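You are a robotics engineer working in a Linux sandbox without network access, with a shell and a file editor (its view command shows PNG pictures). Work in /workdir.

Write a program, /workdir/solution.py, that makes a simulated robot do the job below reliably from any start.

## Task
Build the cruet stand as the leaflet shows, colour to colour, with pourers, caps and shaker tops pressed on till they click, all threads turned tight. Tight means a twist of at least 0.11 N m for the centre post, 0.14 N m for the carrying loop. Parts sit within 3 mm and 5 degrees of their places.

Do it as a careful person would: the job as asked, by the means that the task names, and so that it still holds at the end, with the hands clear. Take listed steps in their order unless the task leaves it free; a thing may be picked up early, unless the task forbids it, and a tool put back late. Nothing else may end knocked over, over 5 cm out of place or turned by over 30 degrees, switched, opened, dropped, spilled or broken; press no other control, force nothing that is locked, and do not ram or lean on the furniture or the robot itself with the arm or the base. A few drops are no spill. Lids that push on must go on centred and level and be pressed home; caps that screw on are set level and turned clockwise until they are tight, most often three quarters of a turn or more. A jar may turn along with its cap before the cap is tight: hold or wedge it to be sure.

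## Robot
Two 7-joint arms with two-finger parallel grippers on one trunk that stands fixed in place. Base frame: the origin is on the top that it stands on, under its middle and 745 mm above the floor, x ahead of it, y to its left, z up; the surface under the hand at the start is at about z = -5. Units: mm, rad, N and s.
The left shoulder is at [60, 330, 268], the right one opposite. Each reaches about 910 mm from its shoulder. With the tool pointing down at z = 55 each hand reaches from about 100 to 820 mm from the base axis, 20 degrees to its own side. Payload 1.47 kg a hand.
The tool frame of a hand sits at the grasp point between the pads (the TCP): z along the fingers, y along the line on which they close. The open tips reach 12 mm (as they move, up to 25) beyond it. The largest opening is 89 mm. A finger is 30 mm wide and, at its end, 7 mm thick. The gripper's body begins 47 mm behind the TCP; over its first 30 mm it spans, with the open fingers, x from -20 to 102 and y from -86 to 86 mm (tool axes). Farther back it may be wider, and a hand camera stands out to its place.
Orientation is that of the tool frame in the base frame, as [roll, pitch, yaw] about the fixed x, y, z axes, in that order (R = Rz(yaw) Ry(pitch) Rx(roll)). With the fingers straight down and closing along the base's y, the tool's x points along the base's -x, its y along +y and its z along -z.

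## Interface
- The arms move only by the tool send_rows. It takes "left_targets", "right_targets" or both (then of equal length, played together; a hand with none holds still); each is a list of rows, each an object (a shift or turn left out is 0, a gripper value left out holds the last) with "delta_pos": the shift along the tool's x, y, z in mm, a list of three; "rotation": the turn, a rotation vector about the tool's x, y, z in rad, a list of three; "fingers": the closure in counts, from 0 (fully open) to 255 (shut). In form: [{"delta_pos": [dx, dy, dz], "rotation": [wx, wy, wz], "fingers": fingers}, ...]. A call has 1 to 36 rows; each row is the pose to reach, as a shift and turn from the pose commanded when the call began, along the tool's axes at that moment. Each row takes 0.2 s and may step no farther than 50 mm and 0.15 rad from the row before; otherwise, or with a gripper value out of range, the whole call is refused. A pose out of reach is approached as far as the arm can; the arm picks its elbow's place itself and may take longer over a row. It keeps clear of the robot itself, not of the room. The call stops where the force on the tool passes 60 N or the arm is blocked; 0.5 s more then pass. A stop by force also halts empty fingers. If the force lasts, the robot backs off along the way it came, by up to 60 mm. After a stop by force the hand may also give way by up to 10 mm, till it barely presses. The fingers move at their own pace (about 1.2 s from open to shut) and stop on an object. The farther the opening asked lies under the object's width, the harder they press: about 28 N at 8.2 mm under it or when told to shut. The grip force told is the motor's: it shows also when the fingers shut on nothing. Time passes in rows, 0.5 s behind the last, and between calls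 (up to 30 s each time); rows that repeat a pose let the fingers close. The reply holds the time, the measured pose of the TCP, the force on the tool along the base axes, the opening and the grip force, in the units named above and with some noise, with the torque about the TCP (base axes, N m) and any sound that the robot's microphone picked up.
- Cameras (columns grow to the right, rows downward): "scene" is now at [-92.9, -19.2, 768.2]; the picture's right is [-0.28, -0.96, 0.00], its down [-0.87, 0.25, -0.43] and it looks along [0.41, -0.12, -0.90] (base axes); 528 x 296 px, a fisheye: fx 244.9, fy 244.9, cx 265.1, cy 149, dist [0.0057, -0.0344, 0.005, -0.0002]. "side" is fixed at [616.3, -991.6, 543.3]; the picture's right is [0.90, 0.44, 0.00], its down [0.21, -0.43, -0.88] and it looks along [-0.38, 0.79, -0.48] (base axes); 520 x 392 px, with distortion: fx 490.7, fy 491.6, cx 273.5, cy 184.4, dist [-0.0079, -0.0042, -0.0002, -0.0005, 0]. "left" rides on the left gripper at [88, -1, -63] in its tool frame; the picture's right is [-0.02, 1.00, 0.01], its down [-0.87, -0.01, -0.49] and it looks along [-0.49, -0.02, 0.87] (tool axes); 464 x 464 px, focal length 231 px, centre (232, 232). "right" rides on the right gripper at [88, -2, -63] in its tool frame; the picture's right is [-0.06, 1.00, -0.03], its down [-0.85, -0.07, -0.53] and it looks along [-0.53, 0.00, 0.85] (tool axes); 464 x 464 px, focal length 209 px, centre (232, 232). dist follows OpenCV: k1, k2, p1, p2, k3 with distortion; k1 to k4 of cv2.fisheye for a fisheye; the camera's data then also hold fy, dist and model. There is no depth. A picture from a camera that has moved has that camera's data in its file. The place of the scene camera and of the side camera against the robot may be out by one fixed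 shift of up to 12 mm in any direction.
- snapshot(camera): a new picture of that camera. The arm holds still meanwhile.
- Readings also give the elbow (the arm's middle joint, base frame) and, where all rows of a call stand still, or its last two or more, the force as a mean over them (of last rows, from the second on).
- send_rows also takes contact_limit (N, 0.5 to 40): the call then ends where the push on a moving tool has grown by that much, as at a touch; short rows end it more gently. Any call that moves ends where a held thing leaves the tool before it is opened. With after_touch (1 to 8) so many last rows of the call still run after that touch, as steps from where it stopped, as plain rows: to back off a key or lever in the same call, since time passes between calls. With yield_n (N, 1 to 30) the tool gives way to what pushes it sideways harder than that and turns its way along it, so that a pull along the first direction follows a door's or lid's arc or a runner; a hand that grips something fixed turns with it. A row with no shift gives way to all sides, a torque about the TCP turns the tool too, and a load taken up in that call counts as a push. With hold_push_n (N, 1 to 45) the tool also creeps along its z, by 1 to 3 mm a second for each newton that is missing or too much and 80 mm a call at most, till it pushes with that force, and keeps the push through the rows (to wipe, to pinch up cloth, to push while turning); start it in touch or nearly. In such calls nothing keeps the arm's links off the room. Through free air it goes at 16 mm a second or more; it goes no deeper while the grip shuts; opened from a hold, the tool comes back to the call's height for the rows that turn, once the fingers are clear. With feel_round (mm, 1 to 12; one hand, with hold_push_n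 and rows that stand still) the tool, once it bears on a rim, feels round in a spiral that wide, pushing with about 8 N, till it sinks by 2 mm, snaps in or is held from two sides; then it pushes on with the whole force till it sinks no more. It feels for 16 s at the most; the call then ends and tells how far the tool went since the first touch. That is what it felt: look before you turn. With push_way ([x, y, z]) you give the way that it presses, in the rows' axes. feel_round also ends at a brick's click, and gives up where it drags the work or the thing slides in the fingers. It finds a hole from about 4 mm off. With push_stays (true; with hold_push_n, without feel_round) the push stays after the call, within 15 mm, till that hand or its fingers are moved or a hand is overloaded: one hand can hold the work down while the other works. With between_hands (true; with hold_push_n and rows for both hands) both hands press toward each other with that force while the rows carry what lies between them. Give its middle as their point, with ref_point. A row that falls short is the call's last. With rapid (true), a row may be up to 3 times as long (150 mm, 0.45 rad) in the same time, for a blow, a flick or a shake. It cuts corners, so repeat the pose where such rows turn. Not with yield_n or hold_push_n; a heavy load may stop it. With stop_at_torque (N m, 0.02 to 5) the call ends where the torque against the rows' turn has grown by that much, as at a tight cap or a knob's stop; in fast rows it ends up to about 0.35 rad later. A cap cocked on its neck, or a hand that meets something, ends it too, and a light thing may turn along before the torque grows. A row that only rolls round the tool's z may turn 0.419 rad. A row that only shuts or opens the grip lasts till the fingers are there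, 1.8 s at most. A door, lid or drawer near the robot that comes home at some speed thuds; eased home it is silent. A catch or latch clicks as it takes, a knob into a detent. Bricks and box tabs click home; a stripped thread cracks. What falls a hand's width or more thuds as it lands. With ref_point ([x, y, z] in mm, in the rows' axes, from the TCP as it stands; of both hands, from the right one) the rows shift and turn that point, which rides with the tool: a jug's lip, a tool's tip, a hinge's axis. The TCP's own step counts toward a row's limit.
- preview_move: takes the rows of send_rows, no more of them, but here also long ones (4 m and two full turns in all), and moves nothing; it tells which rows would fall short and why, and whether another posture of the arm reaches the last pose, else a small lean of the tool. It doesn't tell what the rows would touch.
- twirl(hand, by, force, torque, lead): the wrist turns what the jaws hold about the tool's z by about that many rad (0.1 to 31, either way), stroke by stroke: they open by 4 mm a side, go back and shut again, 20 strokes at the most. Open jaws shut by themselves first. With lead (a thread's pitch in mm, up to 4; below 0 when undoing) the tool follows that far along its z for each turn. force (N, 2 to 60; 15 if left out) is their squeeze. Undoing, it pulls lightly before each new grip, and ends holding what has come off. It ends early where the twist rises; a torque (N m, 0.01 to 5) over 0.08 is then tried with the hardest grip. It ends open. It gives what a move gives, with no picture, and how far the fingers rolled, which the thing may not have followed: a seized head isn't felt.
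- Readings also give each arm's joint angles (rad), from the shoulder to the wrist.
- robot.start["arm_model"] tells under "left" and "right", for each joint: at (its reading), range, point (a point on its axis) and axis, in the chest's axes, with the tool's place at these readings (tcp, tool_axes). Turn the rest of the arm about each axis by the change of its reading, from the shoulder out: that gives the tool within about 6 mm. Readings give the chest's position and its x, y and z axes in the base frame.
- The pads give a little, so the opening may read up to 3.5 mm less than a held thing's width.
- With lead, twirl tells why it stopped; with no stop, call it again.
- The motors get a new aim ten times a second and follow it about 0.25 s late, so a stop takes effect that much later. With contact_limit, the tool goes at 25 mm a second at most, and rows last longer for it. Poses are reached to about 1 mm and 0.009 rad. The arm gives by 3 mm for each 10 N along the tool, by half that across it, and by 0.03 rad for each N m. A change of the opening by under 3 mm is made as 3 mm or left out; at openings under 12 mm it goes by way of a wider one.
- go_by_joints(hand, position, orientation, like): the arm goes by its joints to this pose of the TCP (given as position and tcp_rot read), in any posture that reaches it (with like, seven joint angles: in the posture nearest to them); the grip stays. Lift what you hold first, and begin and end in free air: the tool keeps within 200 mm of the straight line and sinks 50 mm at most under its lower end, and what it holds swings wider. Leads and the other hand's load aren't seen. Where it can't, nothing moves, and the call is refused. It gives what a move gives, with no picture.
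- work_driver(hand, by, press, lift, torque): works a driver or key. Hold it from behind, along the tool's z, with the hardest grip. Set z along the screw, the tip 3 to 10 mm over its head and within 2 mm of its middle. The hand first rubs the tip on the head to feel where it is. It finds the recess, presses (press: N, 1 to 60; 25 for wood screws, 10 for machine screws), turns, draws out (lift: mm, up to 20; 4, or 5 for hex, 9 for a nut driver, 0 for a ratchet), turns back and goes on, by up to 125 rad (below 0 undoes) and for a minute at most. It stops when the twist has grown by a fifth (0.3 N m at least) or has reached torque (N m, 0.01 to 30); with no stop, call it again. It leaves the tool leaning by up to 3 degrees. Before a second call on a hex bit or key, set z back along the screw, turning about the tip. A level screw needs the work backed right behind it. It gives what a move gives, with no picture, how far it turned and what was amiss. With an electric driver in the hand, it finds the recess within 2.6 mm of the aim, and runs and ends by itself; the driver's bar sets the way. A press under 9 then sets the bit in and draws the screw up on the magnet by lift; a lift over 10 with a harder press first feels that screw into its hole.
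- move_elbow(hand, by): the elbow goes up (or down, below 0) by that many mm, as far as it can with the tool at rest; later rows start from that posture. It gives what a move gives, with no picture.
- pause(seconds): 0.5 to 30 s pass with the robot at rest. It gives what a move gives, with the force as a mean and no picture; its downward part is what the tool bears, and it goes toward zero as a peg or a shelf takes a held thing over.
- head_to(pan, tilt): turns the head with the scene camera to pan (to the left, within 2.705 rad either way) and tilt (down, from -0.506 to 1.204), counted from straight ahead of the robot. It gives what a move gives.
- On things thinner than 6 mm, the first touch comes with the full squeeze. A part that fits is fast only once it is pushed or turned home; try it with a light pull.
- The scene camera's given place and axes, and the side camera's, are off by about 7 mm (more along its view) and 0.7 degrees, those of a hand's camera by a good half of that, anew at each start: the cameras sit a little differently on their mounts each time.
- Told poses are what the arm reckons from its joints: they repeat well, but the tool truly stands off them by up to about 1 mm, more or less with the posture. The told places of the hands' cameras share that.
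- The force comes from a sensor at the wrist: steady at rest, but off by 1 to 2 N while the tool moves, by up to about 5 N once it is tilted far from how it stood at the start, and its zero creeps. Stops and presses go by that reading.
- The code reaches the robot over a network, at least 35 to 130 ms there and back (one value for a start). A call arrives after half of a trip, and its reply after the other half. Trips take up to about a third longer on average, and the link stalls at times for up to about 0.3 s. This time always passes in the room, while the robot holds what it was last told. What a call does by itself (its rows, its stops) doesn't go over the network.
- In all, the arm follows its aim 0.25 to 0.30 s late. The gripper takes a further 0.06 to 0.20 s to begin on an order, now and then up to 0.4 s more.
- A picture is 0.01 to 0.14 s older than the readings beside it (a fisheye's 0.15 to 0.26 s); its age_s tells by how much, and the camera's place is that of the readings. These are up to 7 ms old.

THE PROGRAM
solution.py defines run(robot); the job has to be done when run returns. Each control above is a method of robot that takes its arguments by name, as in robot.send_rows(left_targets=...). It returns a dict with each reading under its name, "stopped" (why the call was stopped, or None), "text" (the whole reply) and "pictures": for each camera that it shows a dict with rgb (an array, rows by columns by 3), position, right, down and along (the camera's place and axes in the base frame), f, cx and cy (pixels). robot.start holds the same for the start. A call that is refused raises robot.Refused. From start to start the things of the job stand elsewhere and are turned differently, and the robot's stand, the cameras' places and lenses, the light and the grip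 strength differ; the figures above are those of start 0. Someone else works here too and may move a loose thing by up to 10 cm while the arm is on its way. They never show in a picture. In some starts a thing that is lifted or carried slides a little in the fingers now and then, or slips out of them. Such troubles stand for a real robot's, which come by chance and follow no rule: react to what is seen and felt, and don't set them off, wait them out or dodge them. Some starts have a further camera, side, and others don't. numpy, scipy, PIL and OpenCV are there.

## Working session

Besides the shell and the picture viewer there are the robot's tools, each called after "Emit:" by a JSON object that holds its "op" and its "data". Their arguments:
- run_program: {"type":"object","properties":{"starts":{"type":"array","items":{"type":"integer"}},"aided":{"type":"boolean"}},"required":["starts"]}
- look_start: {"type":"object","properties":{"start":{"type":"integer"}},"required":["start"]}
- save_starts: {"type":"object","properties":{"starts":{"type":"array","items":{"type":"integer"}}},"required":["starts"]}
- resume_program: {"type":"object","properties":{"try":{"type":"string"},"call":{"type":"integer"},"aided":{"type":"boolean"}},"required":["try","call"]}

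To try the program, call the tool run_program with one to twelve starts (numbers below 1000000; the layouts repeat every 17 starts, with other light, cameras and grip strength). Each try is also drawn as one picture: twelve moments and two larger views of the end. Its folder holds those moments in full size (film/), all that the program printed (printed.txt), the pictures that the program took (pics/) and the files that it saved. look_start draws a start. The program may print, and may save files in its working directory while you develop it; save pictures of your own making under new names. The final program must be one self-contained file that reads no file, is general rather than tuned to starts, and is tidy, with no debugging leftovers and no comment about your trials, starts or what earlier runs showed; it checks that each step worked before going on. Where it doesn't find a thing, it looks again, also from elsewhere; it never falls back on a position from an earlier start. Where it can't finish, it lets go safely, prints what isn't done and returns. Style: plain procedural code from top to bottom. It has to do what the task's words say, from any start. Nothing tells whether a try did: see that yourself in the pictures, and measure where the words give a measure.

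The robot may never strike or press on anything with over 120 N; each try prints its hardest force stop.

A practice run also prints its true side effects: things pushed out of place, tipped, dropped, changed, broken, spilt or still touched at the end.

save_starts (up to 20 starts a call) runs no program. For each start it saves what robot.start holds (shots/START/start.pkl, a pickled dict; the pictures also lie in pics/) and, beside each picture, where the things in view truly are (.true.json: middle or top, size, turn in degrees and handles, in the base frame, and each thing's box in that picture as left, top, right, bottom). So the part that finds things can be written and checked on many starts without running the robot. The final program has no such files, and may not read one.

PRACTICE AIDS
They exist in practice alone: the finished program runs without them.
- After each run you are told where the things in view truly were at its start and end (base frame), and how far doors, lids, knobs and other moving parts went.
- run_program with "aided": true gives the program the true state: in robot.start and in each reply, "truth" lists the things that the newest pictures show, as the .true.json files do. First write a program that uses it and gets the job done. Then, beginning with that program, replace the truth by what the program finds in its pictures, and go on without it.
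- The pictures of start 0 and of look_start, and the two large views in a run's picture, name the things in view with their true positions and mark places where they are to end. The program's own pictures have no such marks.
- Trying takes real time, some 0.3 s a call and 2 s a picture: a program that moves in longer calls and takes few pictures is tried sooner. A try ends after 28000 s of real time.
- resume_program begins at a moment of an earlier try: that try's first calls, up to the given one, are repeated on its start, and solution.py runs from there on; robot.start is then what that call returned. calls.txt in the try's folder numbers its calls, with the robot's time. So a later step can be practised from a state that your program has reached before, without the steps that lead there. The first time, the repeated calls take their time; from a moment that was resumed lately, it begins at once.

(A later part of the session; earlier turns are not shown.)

View /tmp/right.png

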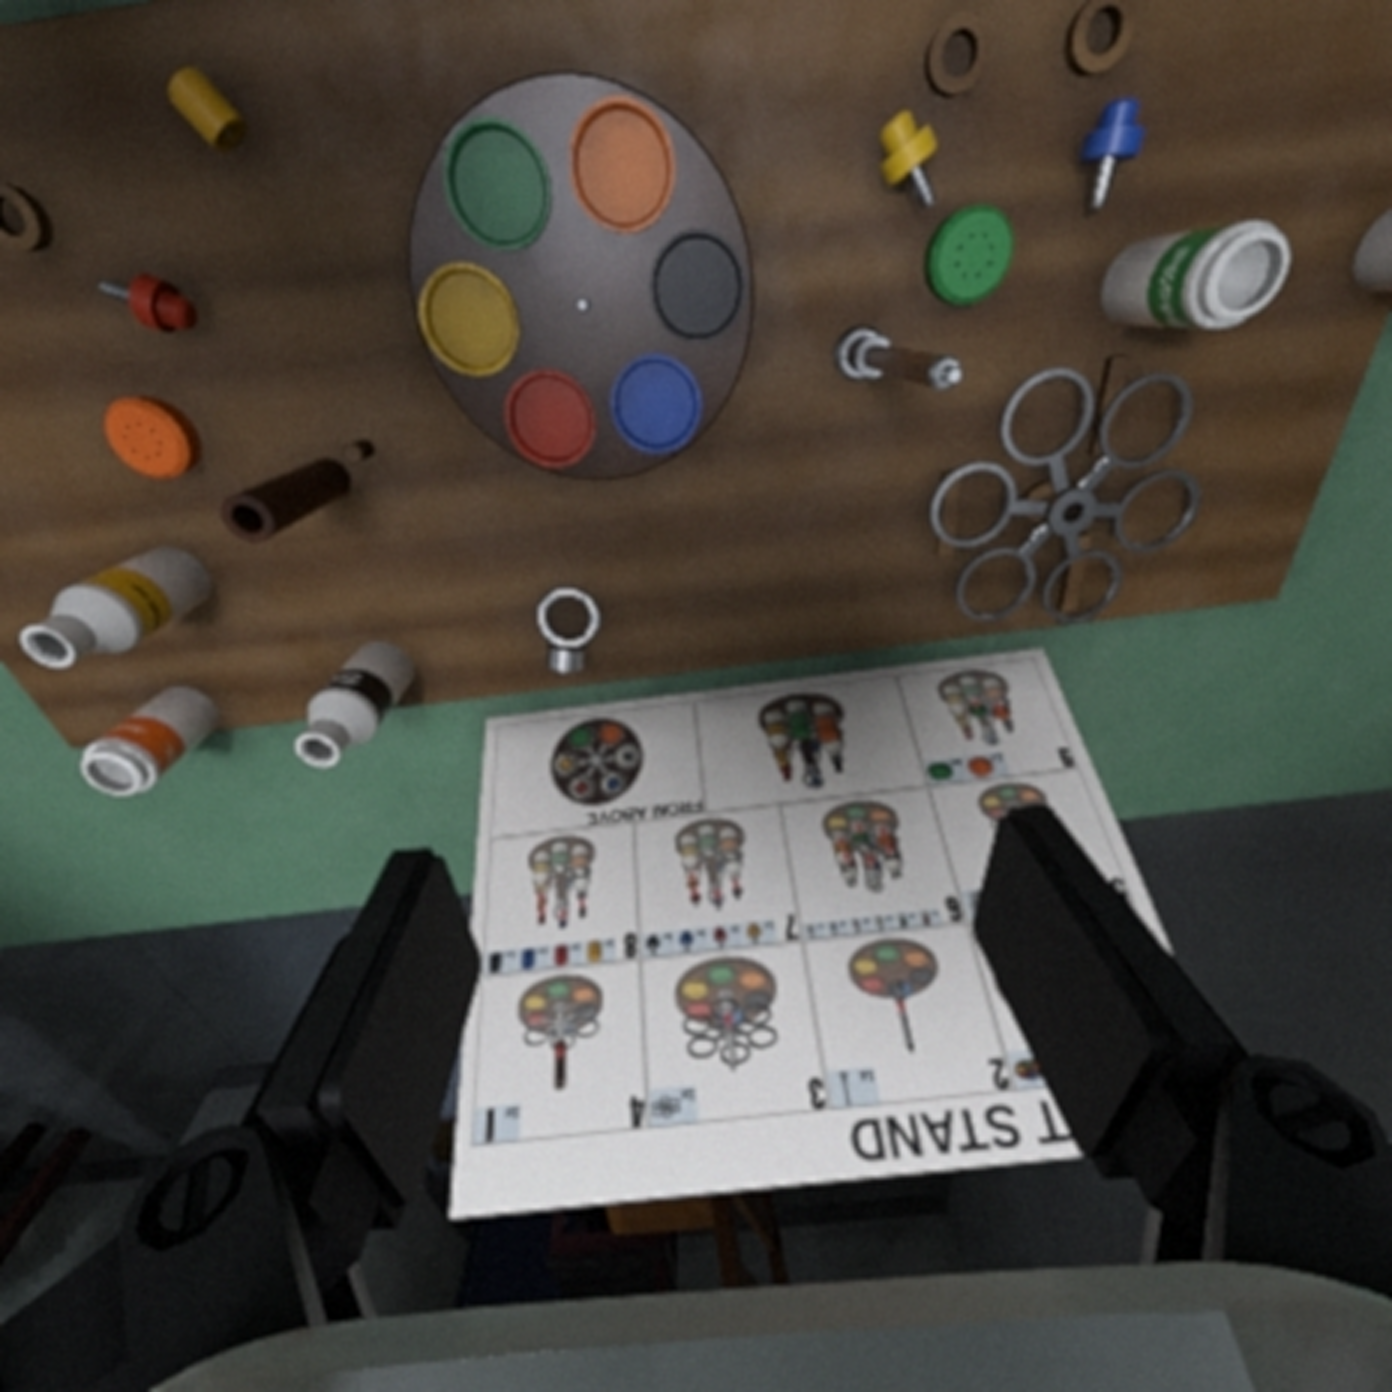

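View /tmp/side.png

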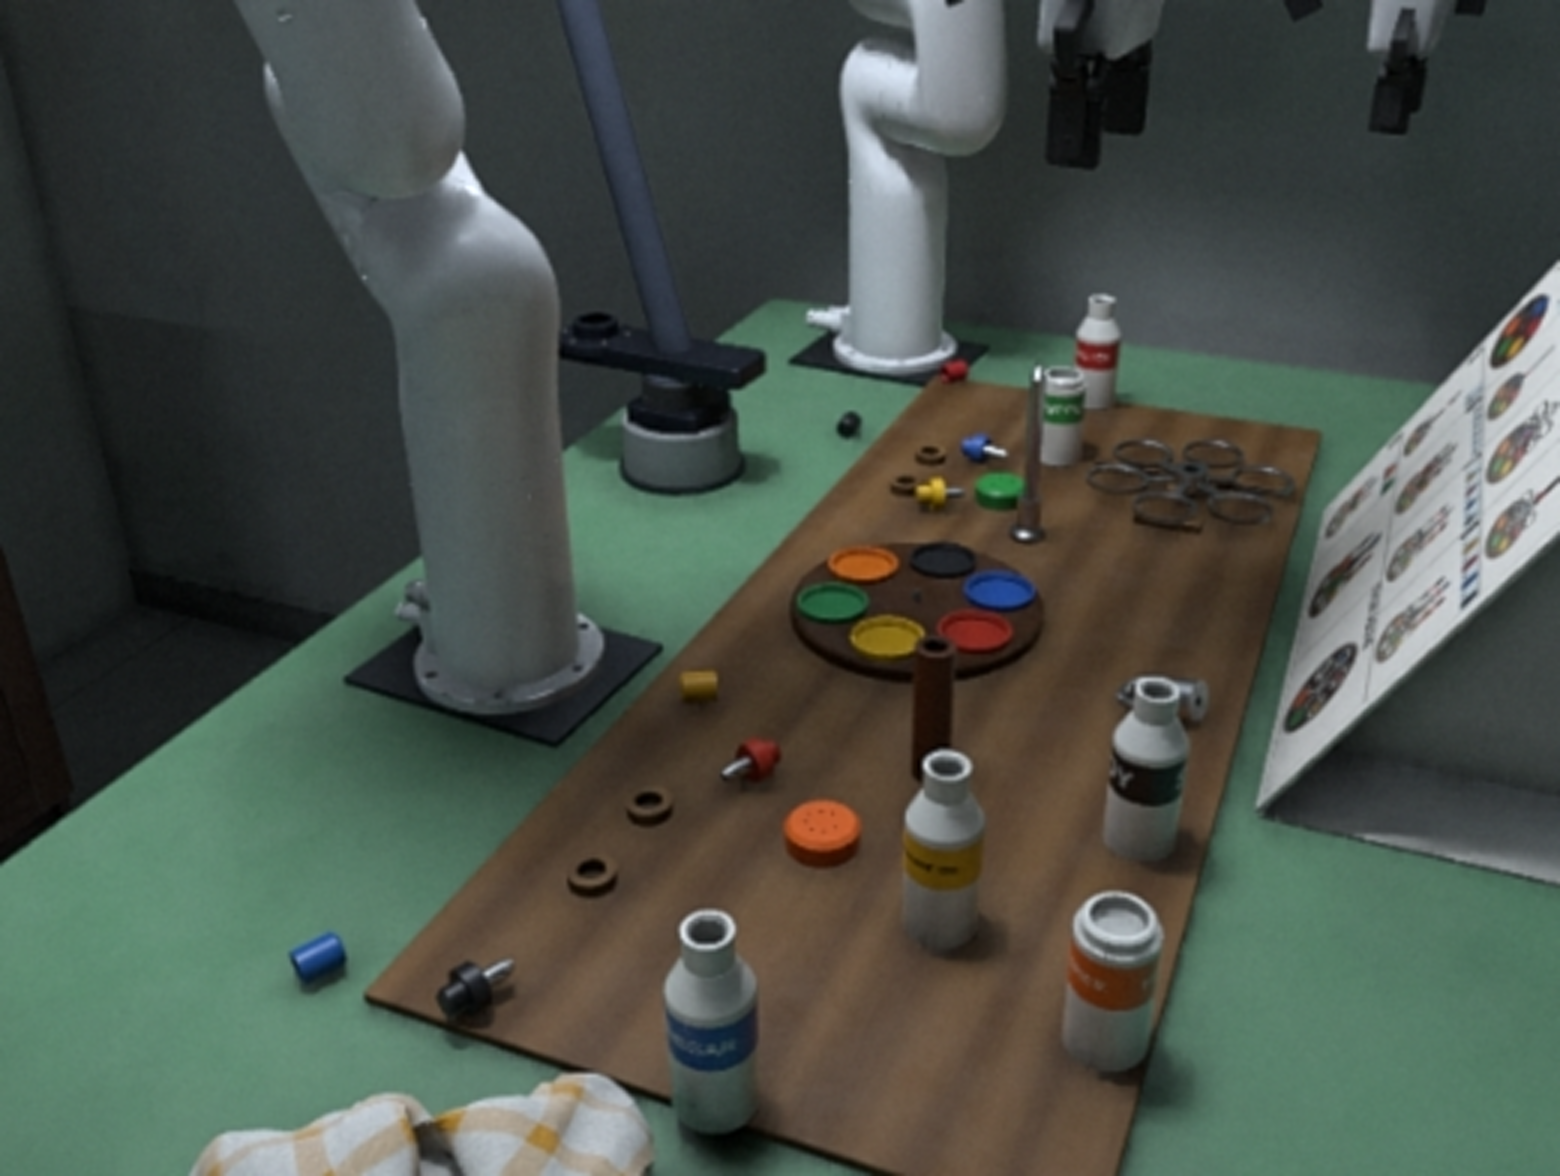

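View /tmp/scene.png

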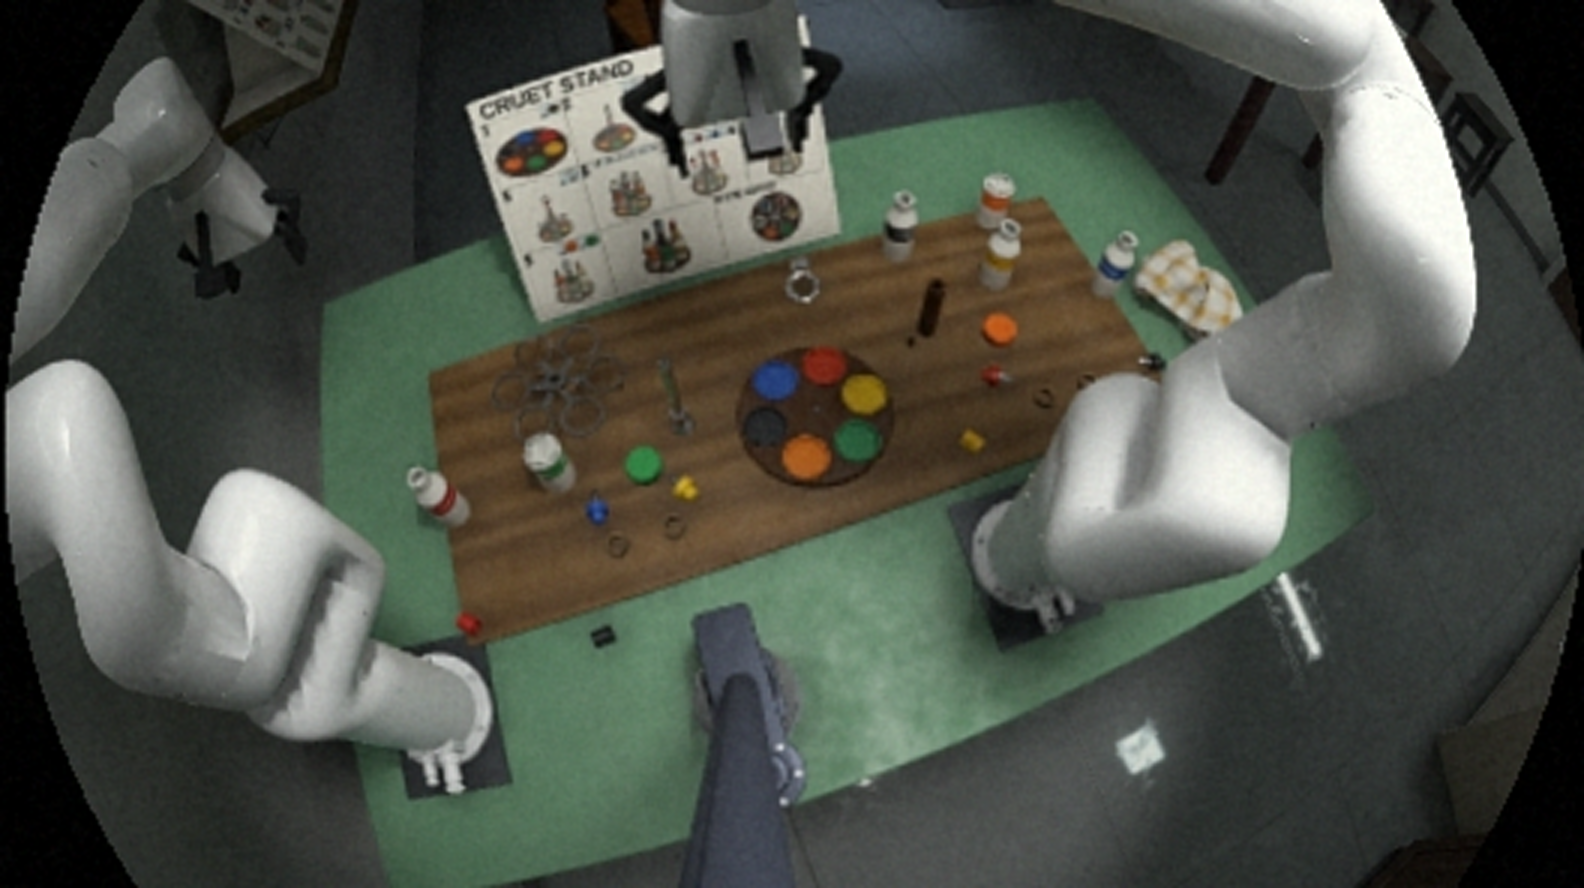

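```bash
cd /workdir; python3 -c "
import pickle,cv2,numpy as np
S=[0,1,2,4,5,6,7,8,9,10,11,12,13,14,15,16]
ims=[]
for i in S:
    s=pickle.load(open(f'shots/{i}/start.pkl','rb'))
    im=s['pictures']['scene']['rgb'][:,:,::-1].copy()
    print(i,im.shape,s['left_position'],s['left_tcp_rot'],s['right_position'],s['right_tcp_rot'],s['head pan, tilt'],list(s['pictures']), s['pictures']['left']['f'], s['pictures']['right']['f'])
    im=cv2.resize(im,None,fx=1.7,fy=1.7,interpolation=cv2.INTER_CUBIC)
    cv2.putText(im,str(i),(10,30),0,1,(0,255,255),2)
    ims.append(im)
for k in range(2):
    cv2.imwrite(f'/tmp/m{k}.png',np.vstack([np.hstack(ims[k*8+j*2:k*8+j*2+2]) for j in range(4)]))
"
```

```text
0 (296, 528, 3) [500.2, 397.7, 273.3] [-3.141, -0.002, 3.142] [375.8, -110.7, 342.6] [3.142, 0.0, 3.14] [-0.279, 1.127] ['scene', 'right', 'left', 'side'] 230.6 209.1
1 (296, 528, 3) [266.6, 411.5, 289.6] [-3.14, 0.0, 3.142] [388.8, 49.0, 283.5] [3.142, -0.001, -3.142] [0.394, 0.944] ['scene', 'right', 'left', 'side'] 234.1 252.3
2 (296, 528, 3) [294.6, 454.0, 312.7] [3.141, 0.0, -3.141] [462.2, 24.7, 291.7] [-3.142, 0.0, 3.142] [0.33, 1.201] ['scene', 'right', 'left', 'side'] 207.4 219.4
4 (296, 528, 3) [396.9, 239.1, 341.6] [-3.141, 0.002, -3.14] [460.4, -47.8, 344.3] [-3.142, 0.0, 3.14] [-0.67, 1.187] ['scene', 'right', 'left', 'side'] 228.2 241.4
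5 (296, 528, 3) [409.7, 489.8, 280.3] [3.14, 0.0, -3.138] [388.8, 45.6, 299.0] [3.142, 0.0, 3.141] [-0.075, 1.201] ['scene', 'right', 'left', 'side'] 243.2 258.7
6 (296, 528, 3) [458.7, 59.7, 270.9] [3.141, 0.0, -3.141] [365.9, -283.8, 338.3] [3.14, 0.0, 3.141] [0.045, 1.105] ['scene', 'right', 'left', 'side'] 224.7 223.3
7 (296, 528, 3) [445.5, 392.9, 261.0] [-3.141, 0.0, 3.14] [389.5, -40.0, 303.3] [3.141, 0.0, -3.141] [-0.375, 1.0] ['scene', 'right', 'left', 'side'] 240.5 216.5
8 (296, 528, 3) [460.3, 46.6, 343.7] [3.141, 0.0, 3.14] [147.5, -721.0, 277.4] [-3.142, 0.0, 3.14] [-0.188, 1.201] ['scene', 'right', 'left', 'side'] 216.5 244.0
9 (296, 528, 3) [486.4, 106.2, 280.7] [3.14, -0.002, 3.14] [388.4, -252.0, 299.6] [3.141, 0.002, -3.14] [-0.255, 0.922] ['scene', 'right', 'left', 'side'] 232.9 212.5
10 (296, 528, 3) [372.7, 119.1, 333.0] [-3.142, 0.0, 3.141] [398.2, -234.3, 313.8] [3.14, -0.002, -3.14] [-0.117, 0.808] ['scene', 'right', 'left', 'side'] 235.1 213.5
11 (296, 528, 3) [477.1, 421.9, 291.4] [3.14, 0.002, 3.14] [544.3, -19.7, 262.8] [3.141, -0.002, -3.14] [0.442, 0.798] ['scene', 'right', 'left', 'side'] 262.8 249.3
12 (296, 528, 3) [384.8, 257.3, 334.6] [-3.14, 0.003, 3.138] [381.2, -90.2, 294.3] [-3.14, 0.0, -3.142] [-0.304, 0.843] ['scene', 'right', 'left', 'side'] 237.3 253.2
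13 (296, 528, 3) [362.0, 453.5, 346.1] [3.142, -0.002, -3.142] [462.4, 7.6, 268.6] [-3.141, 0.0, -3.142] [0.834, 1.201] ['scene', 'right', 'left', 'side'] 212.5 208.1
14 (296, 528, 3) [366.4, 283.1, 334.0] [-3.141, 0.0, -3.141] [456.2, -78.0, 247.6] [-3.142, 0.0, -3.142] [-0.105, 1.201] ['scene', 'right', 'left', 'side'] 251.0 259.4
15 (296, 528, 3) [437.0, 151.2, 286.9] [3.14, 0.0, 3.138] [407.5, -219.0, 316.0] [-3.141, 0.0, -3.14] [0.239, 1.201] ['scene', 'right', 'left', 'side'] 219.5 238.4
16 (296, 528, 3) [338.1, 197.8, 347.1] [-3.142, 0.0, 3.14] [457.8, -66.6, 261.5] [-3.141, 0.0, 3.141] [-0.297, 1.157] ['scene', 'right', 'left', 'side'] 227.3 243.8
```

View /tmp/m0.png

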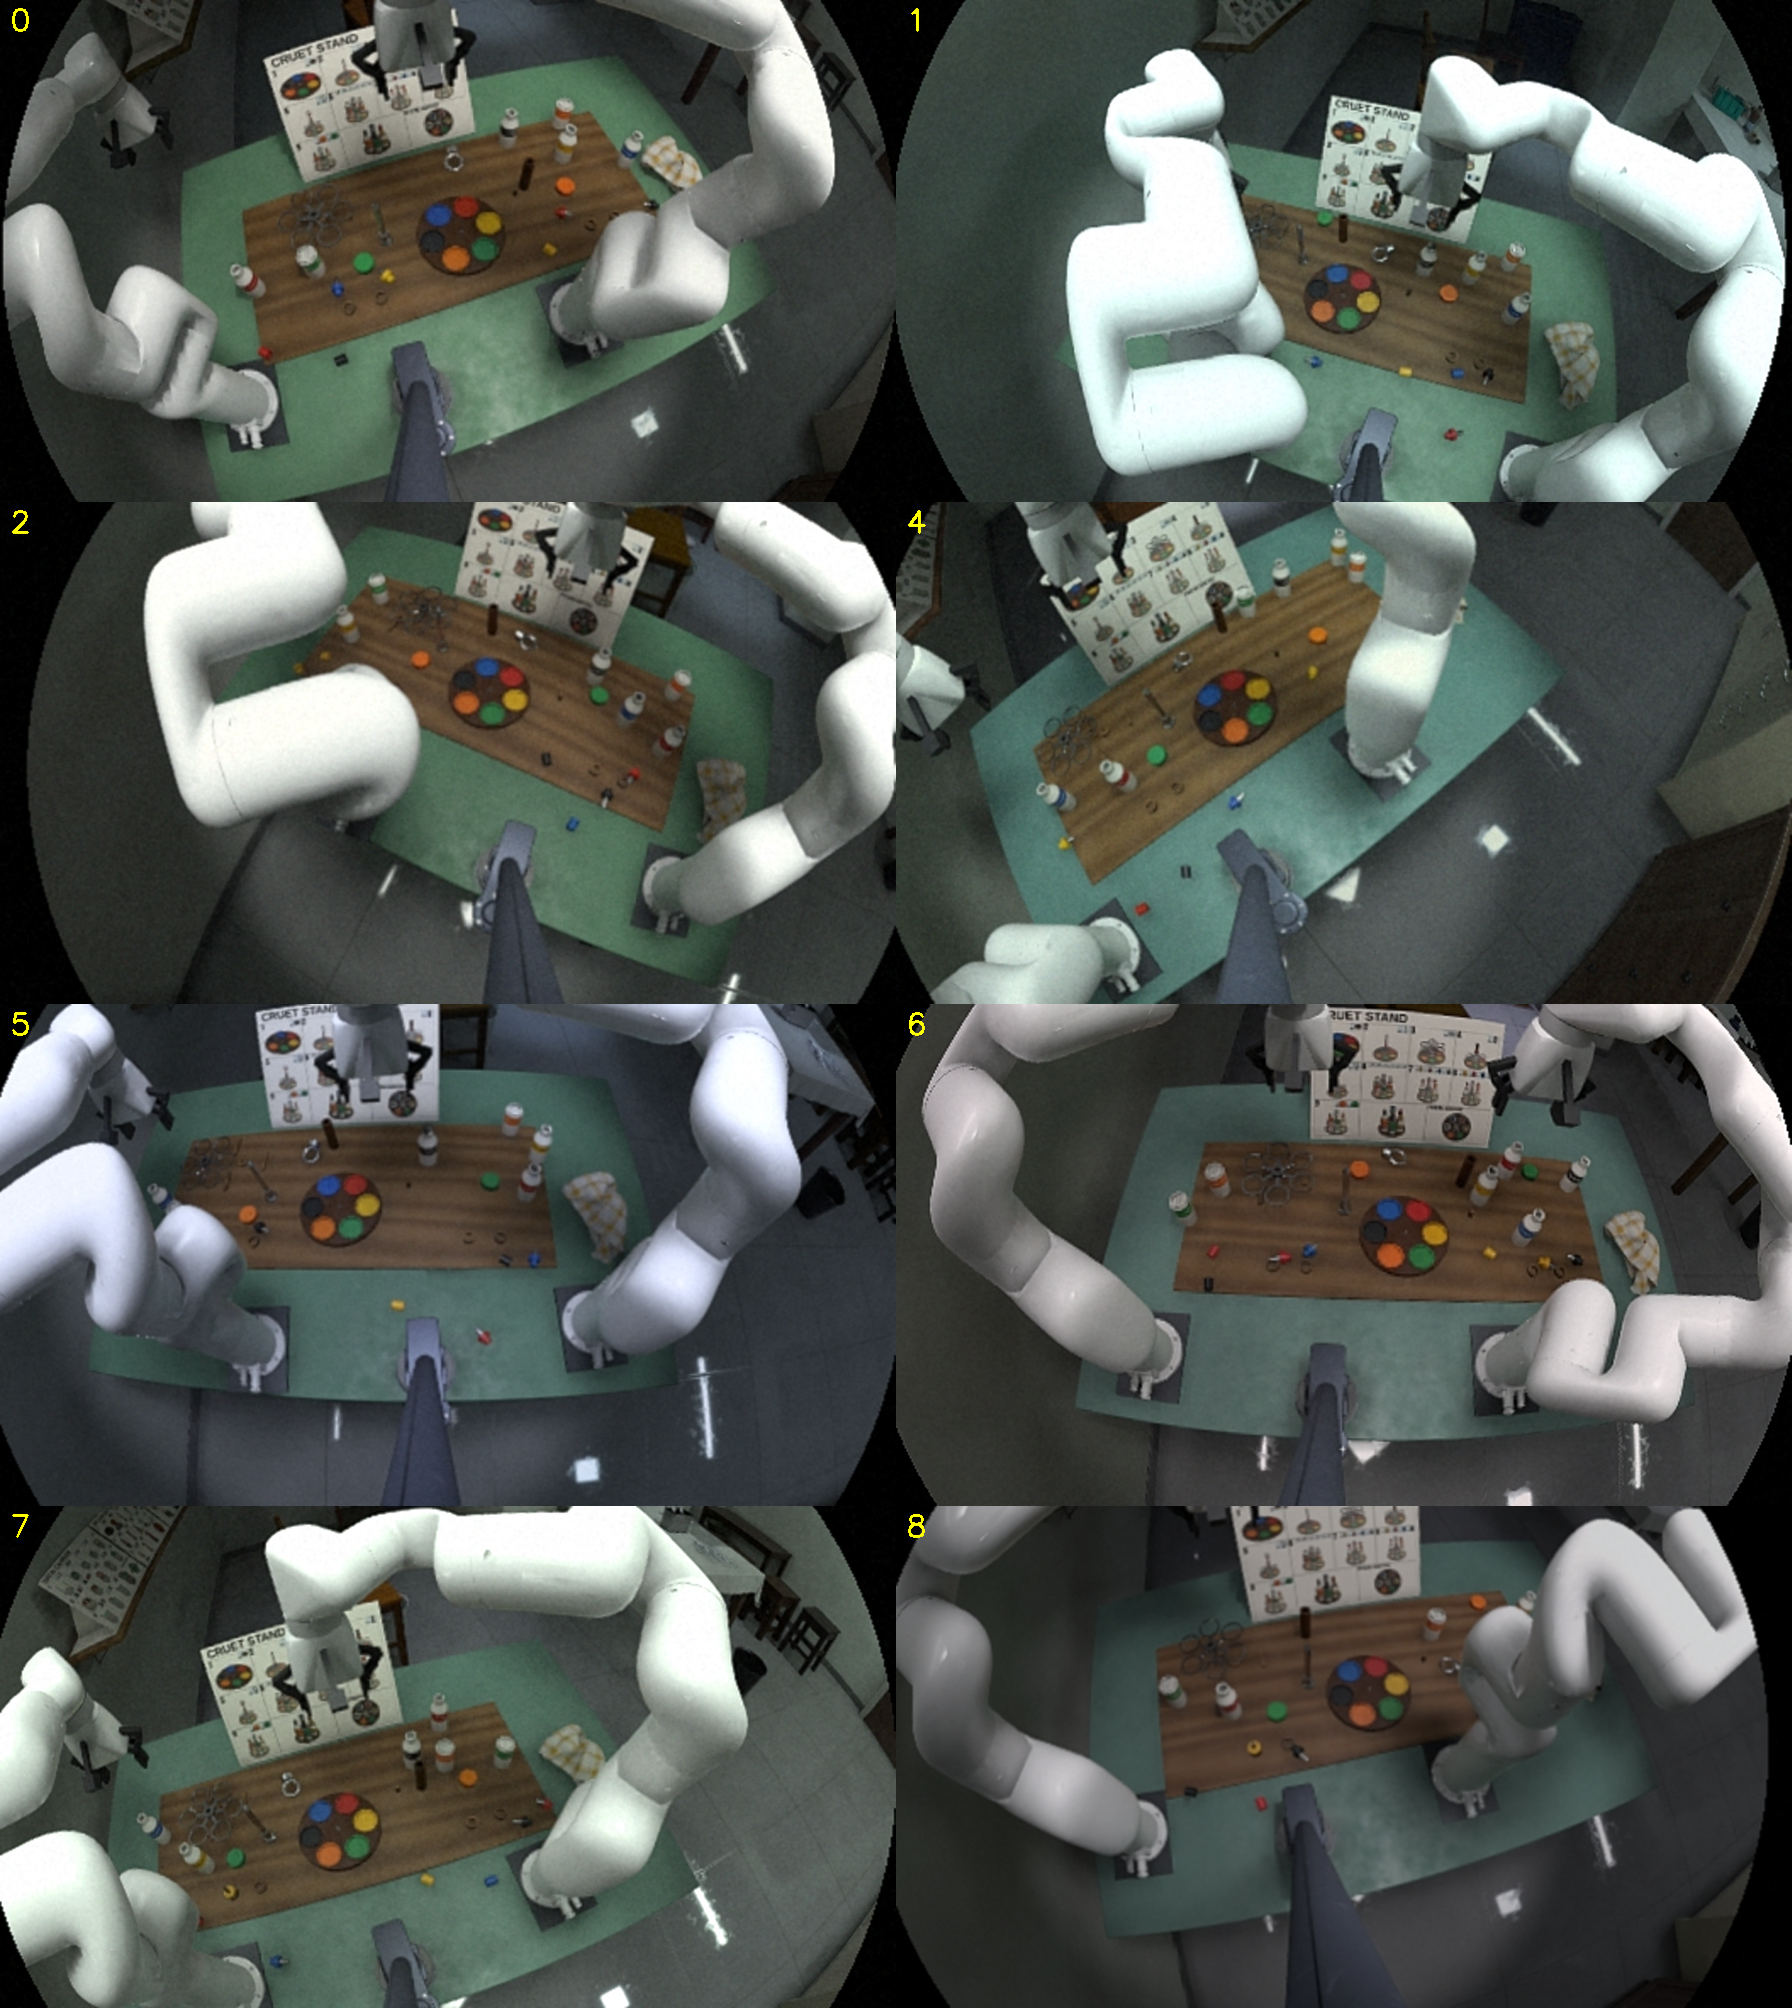

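View /tmp/m1.png

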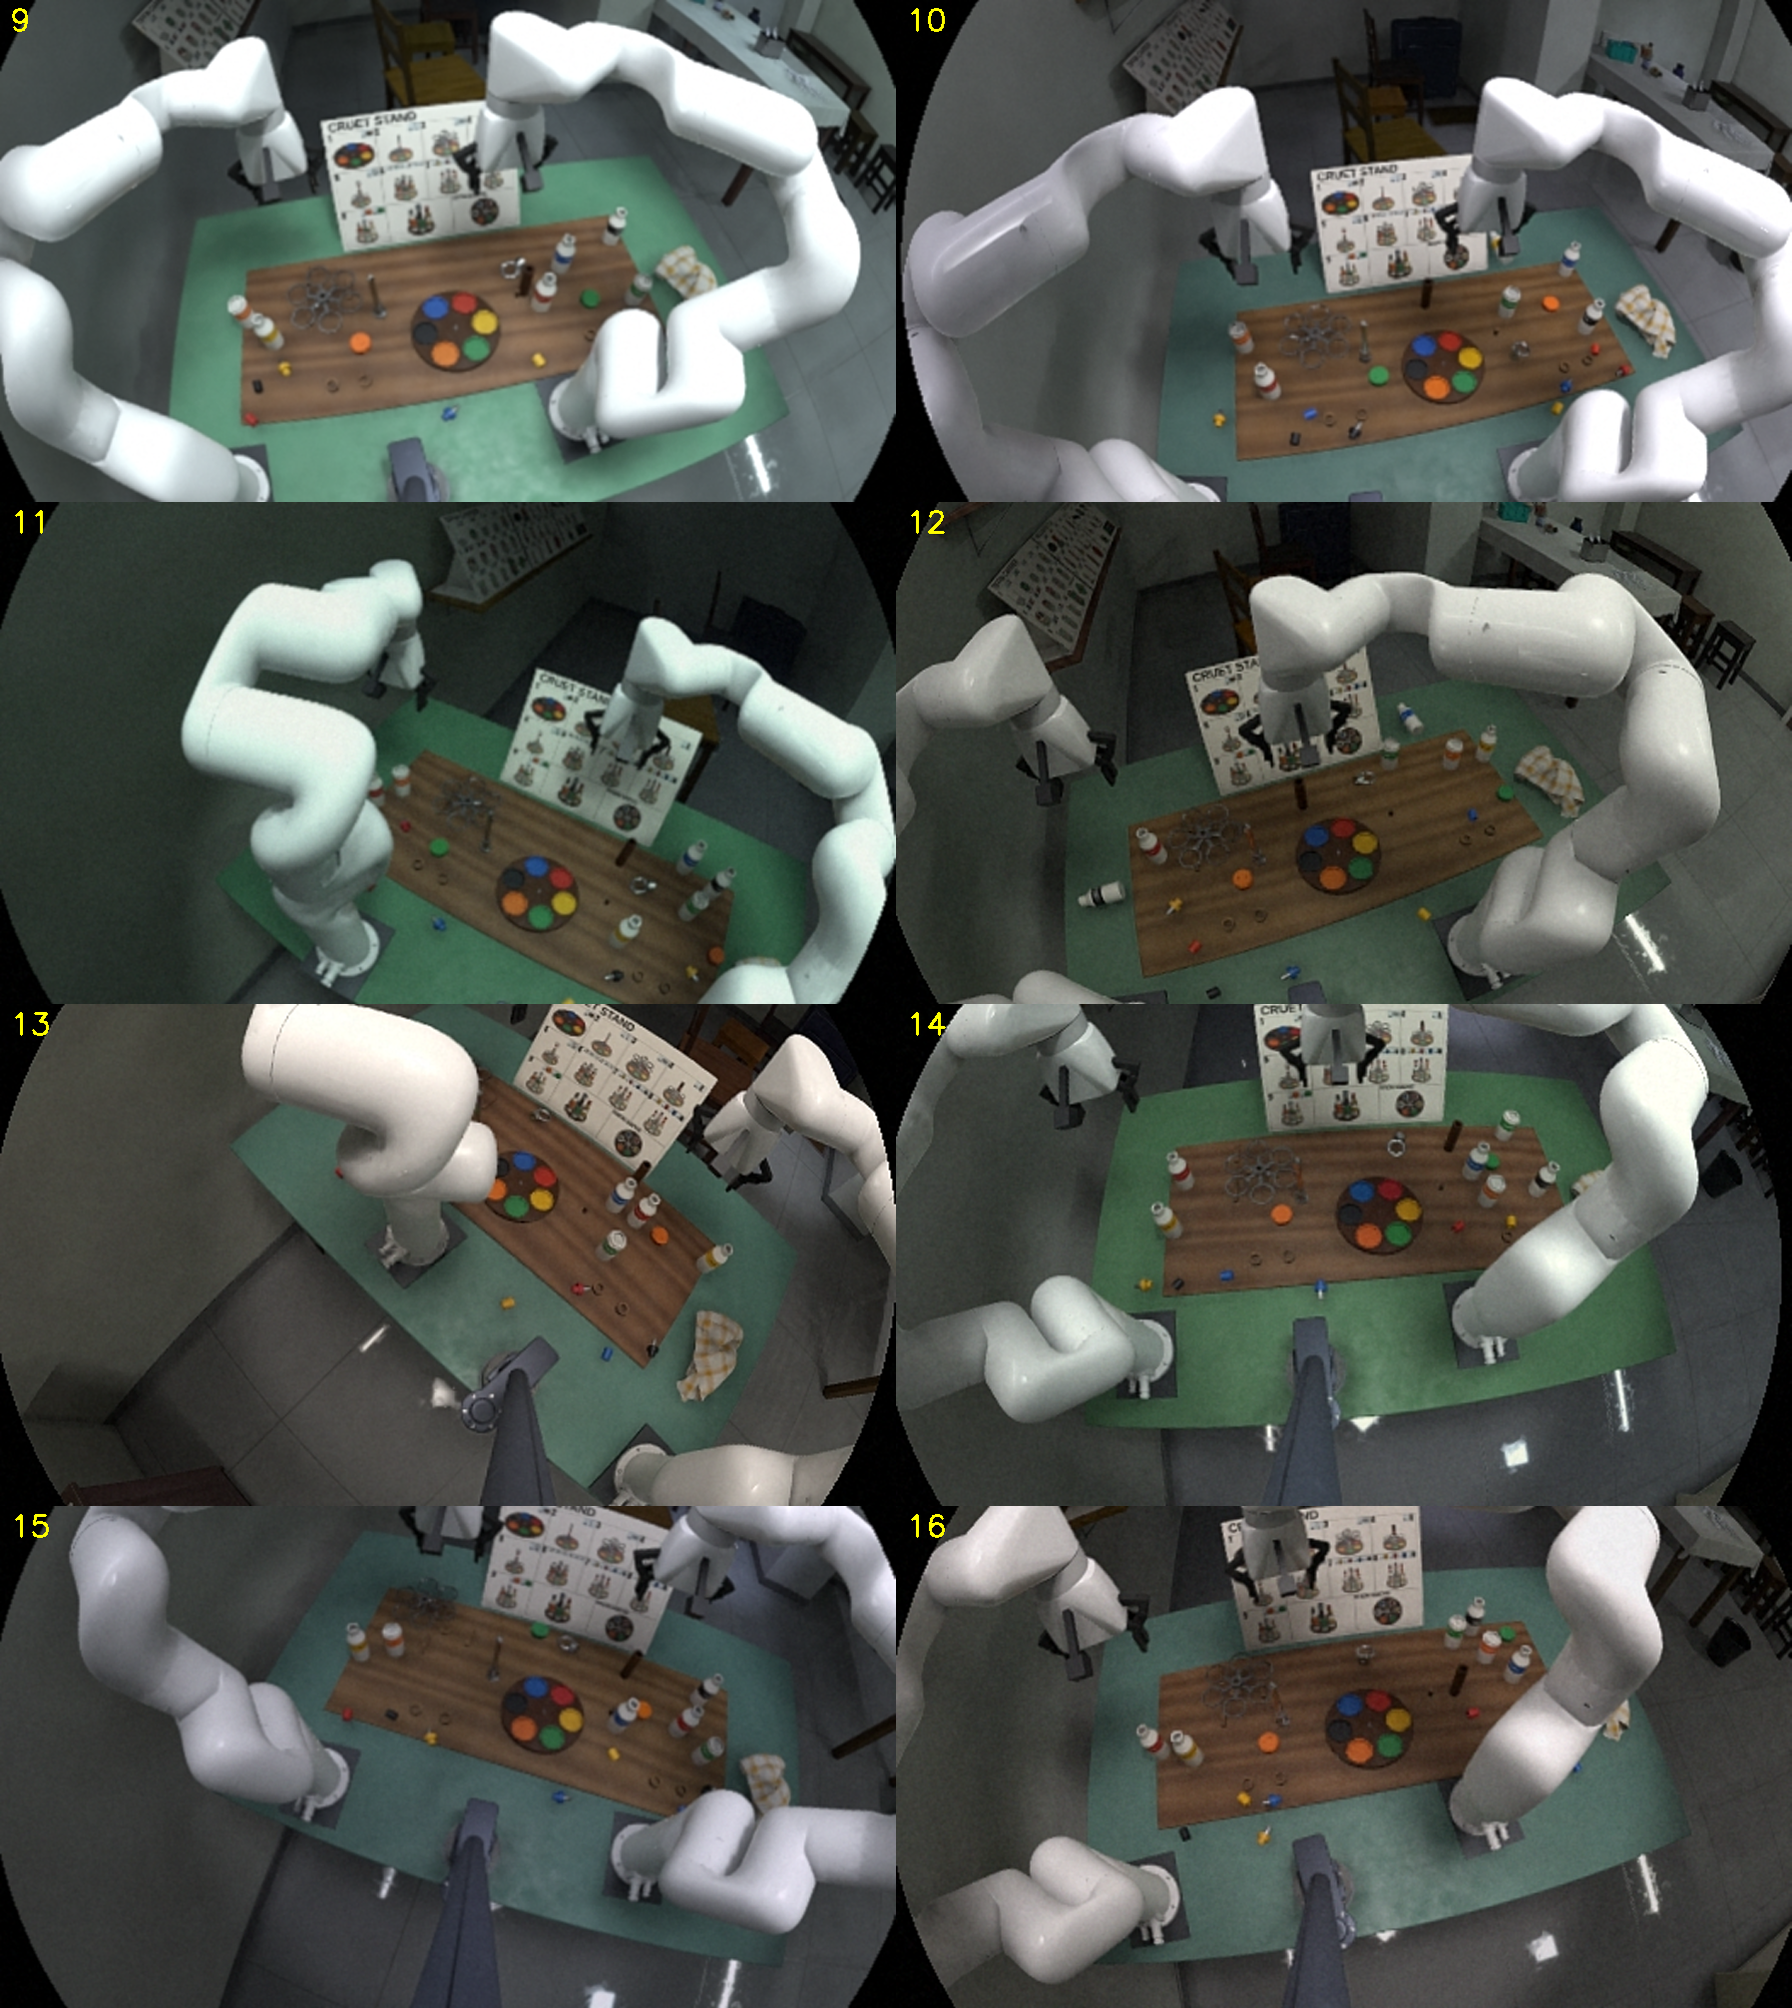

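```bash
cd /workdir; python3 -c "
import json,glob,collections
import numpy as np
A=collections.defaultdict(list)
for s in [0,1,2,4,5,6,7,8,9,10,11,12,13,14,15,16]:
    T={}
    for f in glob.glob(f'shots/{s}/pics/*.true.json'):
        for t in json.load(open(f))['things']: T[t['name']]=t
    for n,t in T.items():
        A[n].append((s,t))
for n in sorted(A):
    P=np.array([t['centre'] for s,t in A[n]])
    print(n,len(P),P.min(0),P.max(0),[(s,t['tilt']) for s,t in A[n]] if n in ('ring plate','carrying loop') else collections.Counter(t['tilt'] for s,t in A[n]))
for n in sorted(A):
    for s,t in A[n]:
        if ('cruet' in n or 'shaker' in n or 'post' in n or 'sleeve' in n) and t['tilt']>2: print(s,t)
        if ('pourer' in n or 'cap' in n) and abs(t['tilt']-90)>1: print(s,t)
"
```

```text
black pourer 15 [ 116. -595.    5.] [313. 334.  20.] Counter({90: 15})
black spout cap 15 [  95. -172.    1.] [253. 565.  17.] Counter({90: 14, 180: 1})
blue pourer 16 [  87. -610.    5.] [279. 453.  20.] Counter({90: 15, 101: 1})
blue spout cap 16 [  70. -606.    1.] [332. 495.  17.] Counter({90: 13, 88: 3})
carrying loop 16 [ 304. -382.    7.] [518. 379.  17.] [(0, 104), (1, 104), (2, 104), (4, 104), (5, 104), (6, 104), (7, 104), (8, 104), (9, 104), (10, 104), (11, 104), (12, 104), (13, 104), (14, 104), (15, 104), (16, 104)]
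centre post 16 [315. -62.  70.] [440. 449.  79.] Counter({0: 16})
chilli cruet 16 [ 281. -392.   49.] [500. 580.  59.] Counter({0: 16})
pepper shaker 16 [ 248. -545.   37.] [552. 589.  47.] Counter({0: 16})
red pourer 16 [  57. -605.    3.] [369. 370.  20.] Counter({90: 14, 87: 1, 86: 1})
red spout cap 16 [  33. -561.    0.] [312. 567.  16.] Counter({90: 16})
ring plate 16 [411.  69.   8.] [539. 616.  22.] [(0, 0), (1, 0), (2, 0), (4, 3), (5, 3), (6, 0), (7, 0), (8, 5), (9, 0), (10, 0), (11, 0), (12, 0), (13, 4), (14, 0), (15, 4), (16, 0)]
sesame cruet 16 [ 302. -623.   15.] [669. 512.  59.] Counter({0: 15, 90: 1})
soy cruet 16 [ 304. -572.   12.] [519. 564.  59.] Counter({0: 15, 90: 1})
spice shaker 16 [ 281. -602.   37.] [549. 708.  47.] Counter({0: 16})
vinegar cruet 16 [ 315. -596.   12.] [666. 595.  59.] Counter({0: 15, 90: 1})
wooden sleeve 16 [ 311. -376.   43.] [524. 231.  53.] Counter({0: 16})
yellow pourer 2 [ 121. -442.   11.] [266.  78.  15.] Counter({90: 2})
11 {'name': 'black spout cap', 'centre': [224.0, 455.0, 6.0], 'size': [19.0, 19.0, 23.0], 'yaw': 169.0, 'tilt': 180, 'foot_top_z': [-6.0, 17.0]}
14 {'name': 'blue pourer', 'centre': [149.0, -25.0, 7.0], 'size': [25.0, 25.0, 39.0], 'yaw': 131.0, 'tilt': 101, 'foot_top_z': [-11.0, 25.0]}
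0 {'name': 'blue spout cap', 'centre': [144.0, -606.0, 4.0], 'size': [19.0, 19.0, 23.0], 'yaw': 154.0, 'tilt': 88, 'foot_top_z': [-8.0, 17.0]}
13 {'name': 'blue spout cap', 'centre': [178.0, -103.0, 1.0], 'size': [19.0, 19.0, 23.0], 'yaw': 105.0, 'tilt': 88, 'foot_top_z': [-12.0, 13.0]}
16 {'name': 'blue spout cap', 'centre': [70.0, -571.0, 7.0], 'size': [19.0, 19.0, 23.0], 'yaw': 97.0, 'tilt': 88, 'foot_top_z': [-5.0, 20.0]}
2 {'name': 'red pourer', 'centre': [259.0, -197.0, 17.0], 'size': [25.0, 25.0, 39.0], 'yaw': -22.0, 'tilt': 87, 'foot_top_z': [3.0, 30.0]}
6 {'name': 'red pourer', 'centre': [258.0, 98.0, 15.0], 'size': [25.0, 25.0, 39.0], 'yaw': -65.0, 'tilt': 86, 'foot_top_z': [1.0, 29.0]}
10 {'name': 'sesame cruet', 'centre': [669.0, -431.0, 15.0], 'size': [40.0, 40.0, 102.0], 'yaw': -85.0, 'tilt': 90, 'foot_top_z': [-13.0, 42.0], 'box': [0, 294, 15, 330]}
12 {'name': 'soy cruet', 'centre': [361.0, 390.0, 12.0], 'size': [40.0, 40.0, 102.0], 'yaw': 6.0, 'tilt': 90, 'foot_top_z': [-12.0, 35.0], 'box': [267, 107, 339, 143]}
12 {'name': 'vinegar cruet', 'centre': [666.0, -431.0, 12.0], 'size': [40.0, 40.0, 102.0], 'yaw': 94.0, 'tilt': 90, 'foot_top_z': [-12.0, 35.0]}
```

Emit:
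{"op": "look_start", "data": {"start": 12}}

```text
t: 0.0
left_position: [384.8, 257.3, 334.6]
left_tcp_rot: [-3.14, 0.003, 3.138]
left_contact_force: [0.0, 0.0, 0.0]
left_wrist_torque: [0.0, 0.0, 0.0]
left_width: 88.8
left_grip_force: 0.1
left_joint angles: [0.534, -0.515, -0.237, 2.201, -0.117, 1.442, -2.803]
left_elbow: [-20.0, 390.9, 548.0]
right_position: [381.2, -90.2, 294.3]
right_tcp_rot: [-3.14, 0.0, -3.142]
right_contact_force: [0.0, 0.0, 0.0]
right_wrist_torque: [0.0, 0.0, 0.0]
right_width: 88.8
right_grip_force: 0.0
right_joint angles: [0.813, -0.265, -0.152, 2.121, -0.042, 1.285, -2.463]
right_elbow: [47.1, -355.0, 564.0]
chest position: [-0.1, 0.1, 267.8]
chest axes: [[1.0, 0.0, 0.0], [0.0, 1.0, 0.0], [0.0, 0.0, 1.0]]
head pan, tilt: [-0.304, 0.843]
pictures: runs/002_start12/pics/000_scene.png, runs/002_start12/pics/000_right.png, runs/002_start12/pics/000_left.png, runs/002_start12/pics/000_side.png
```

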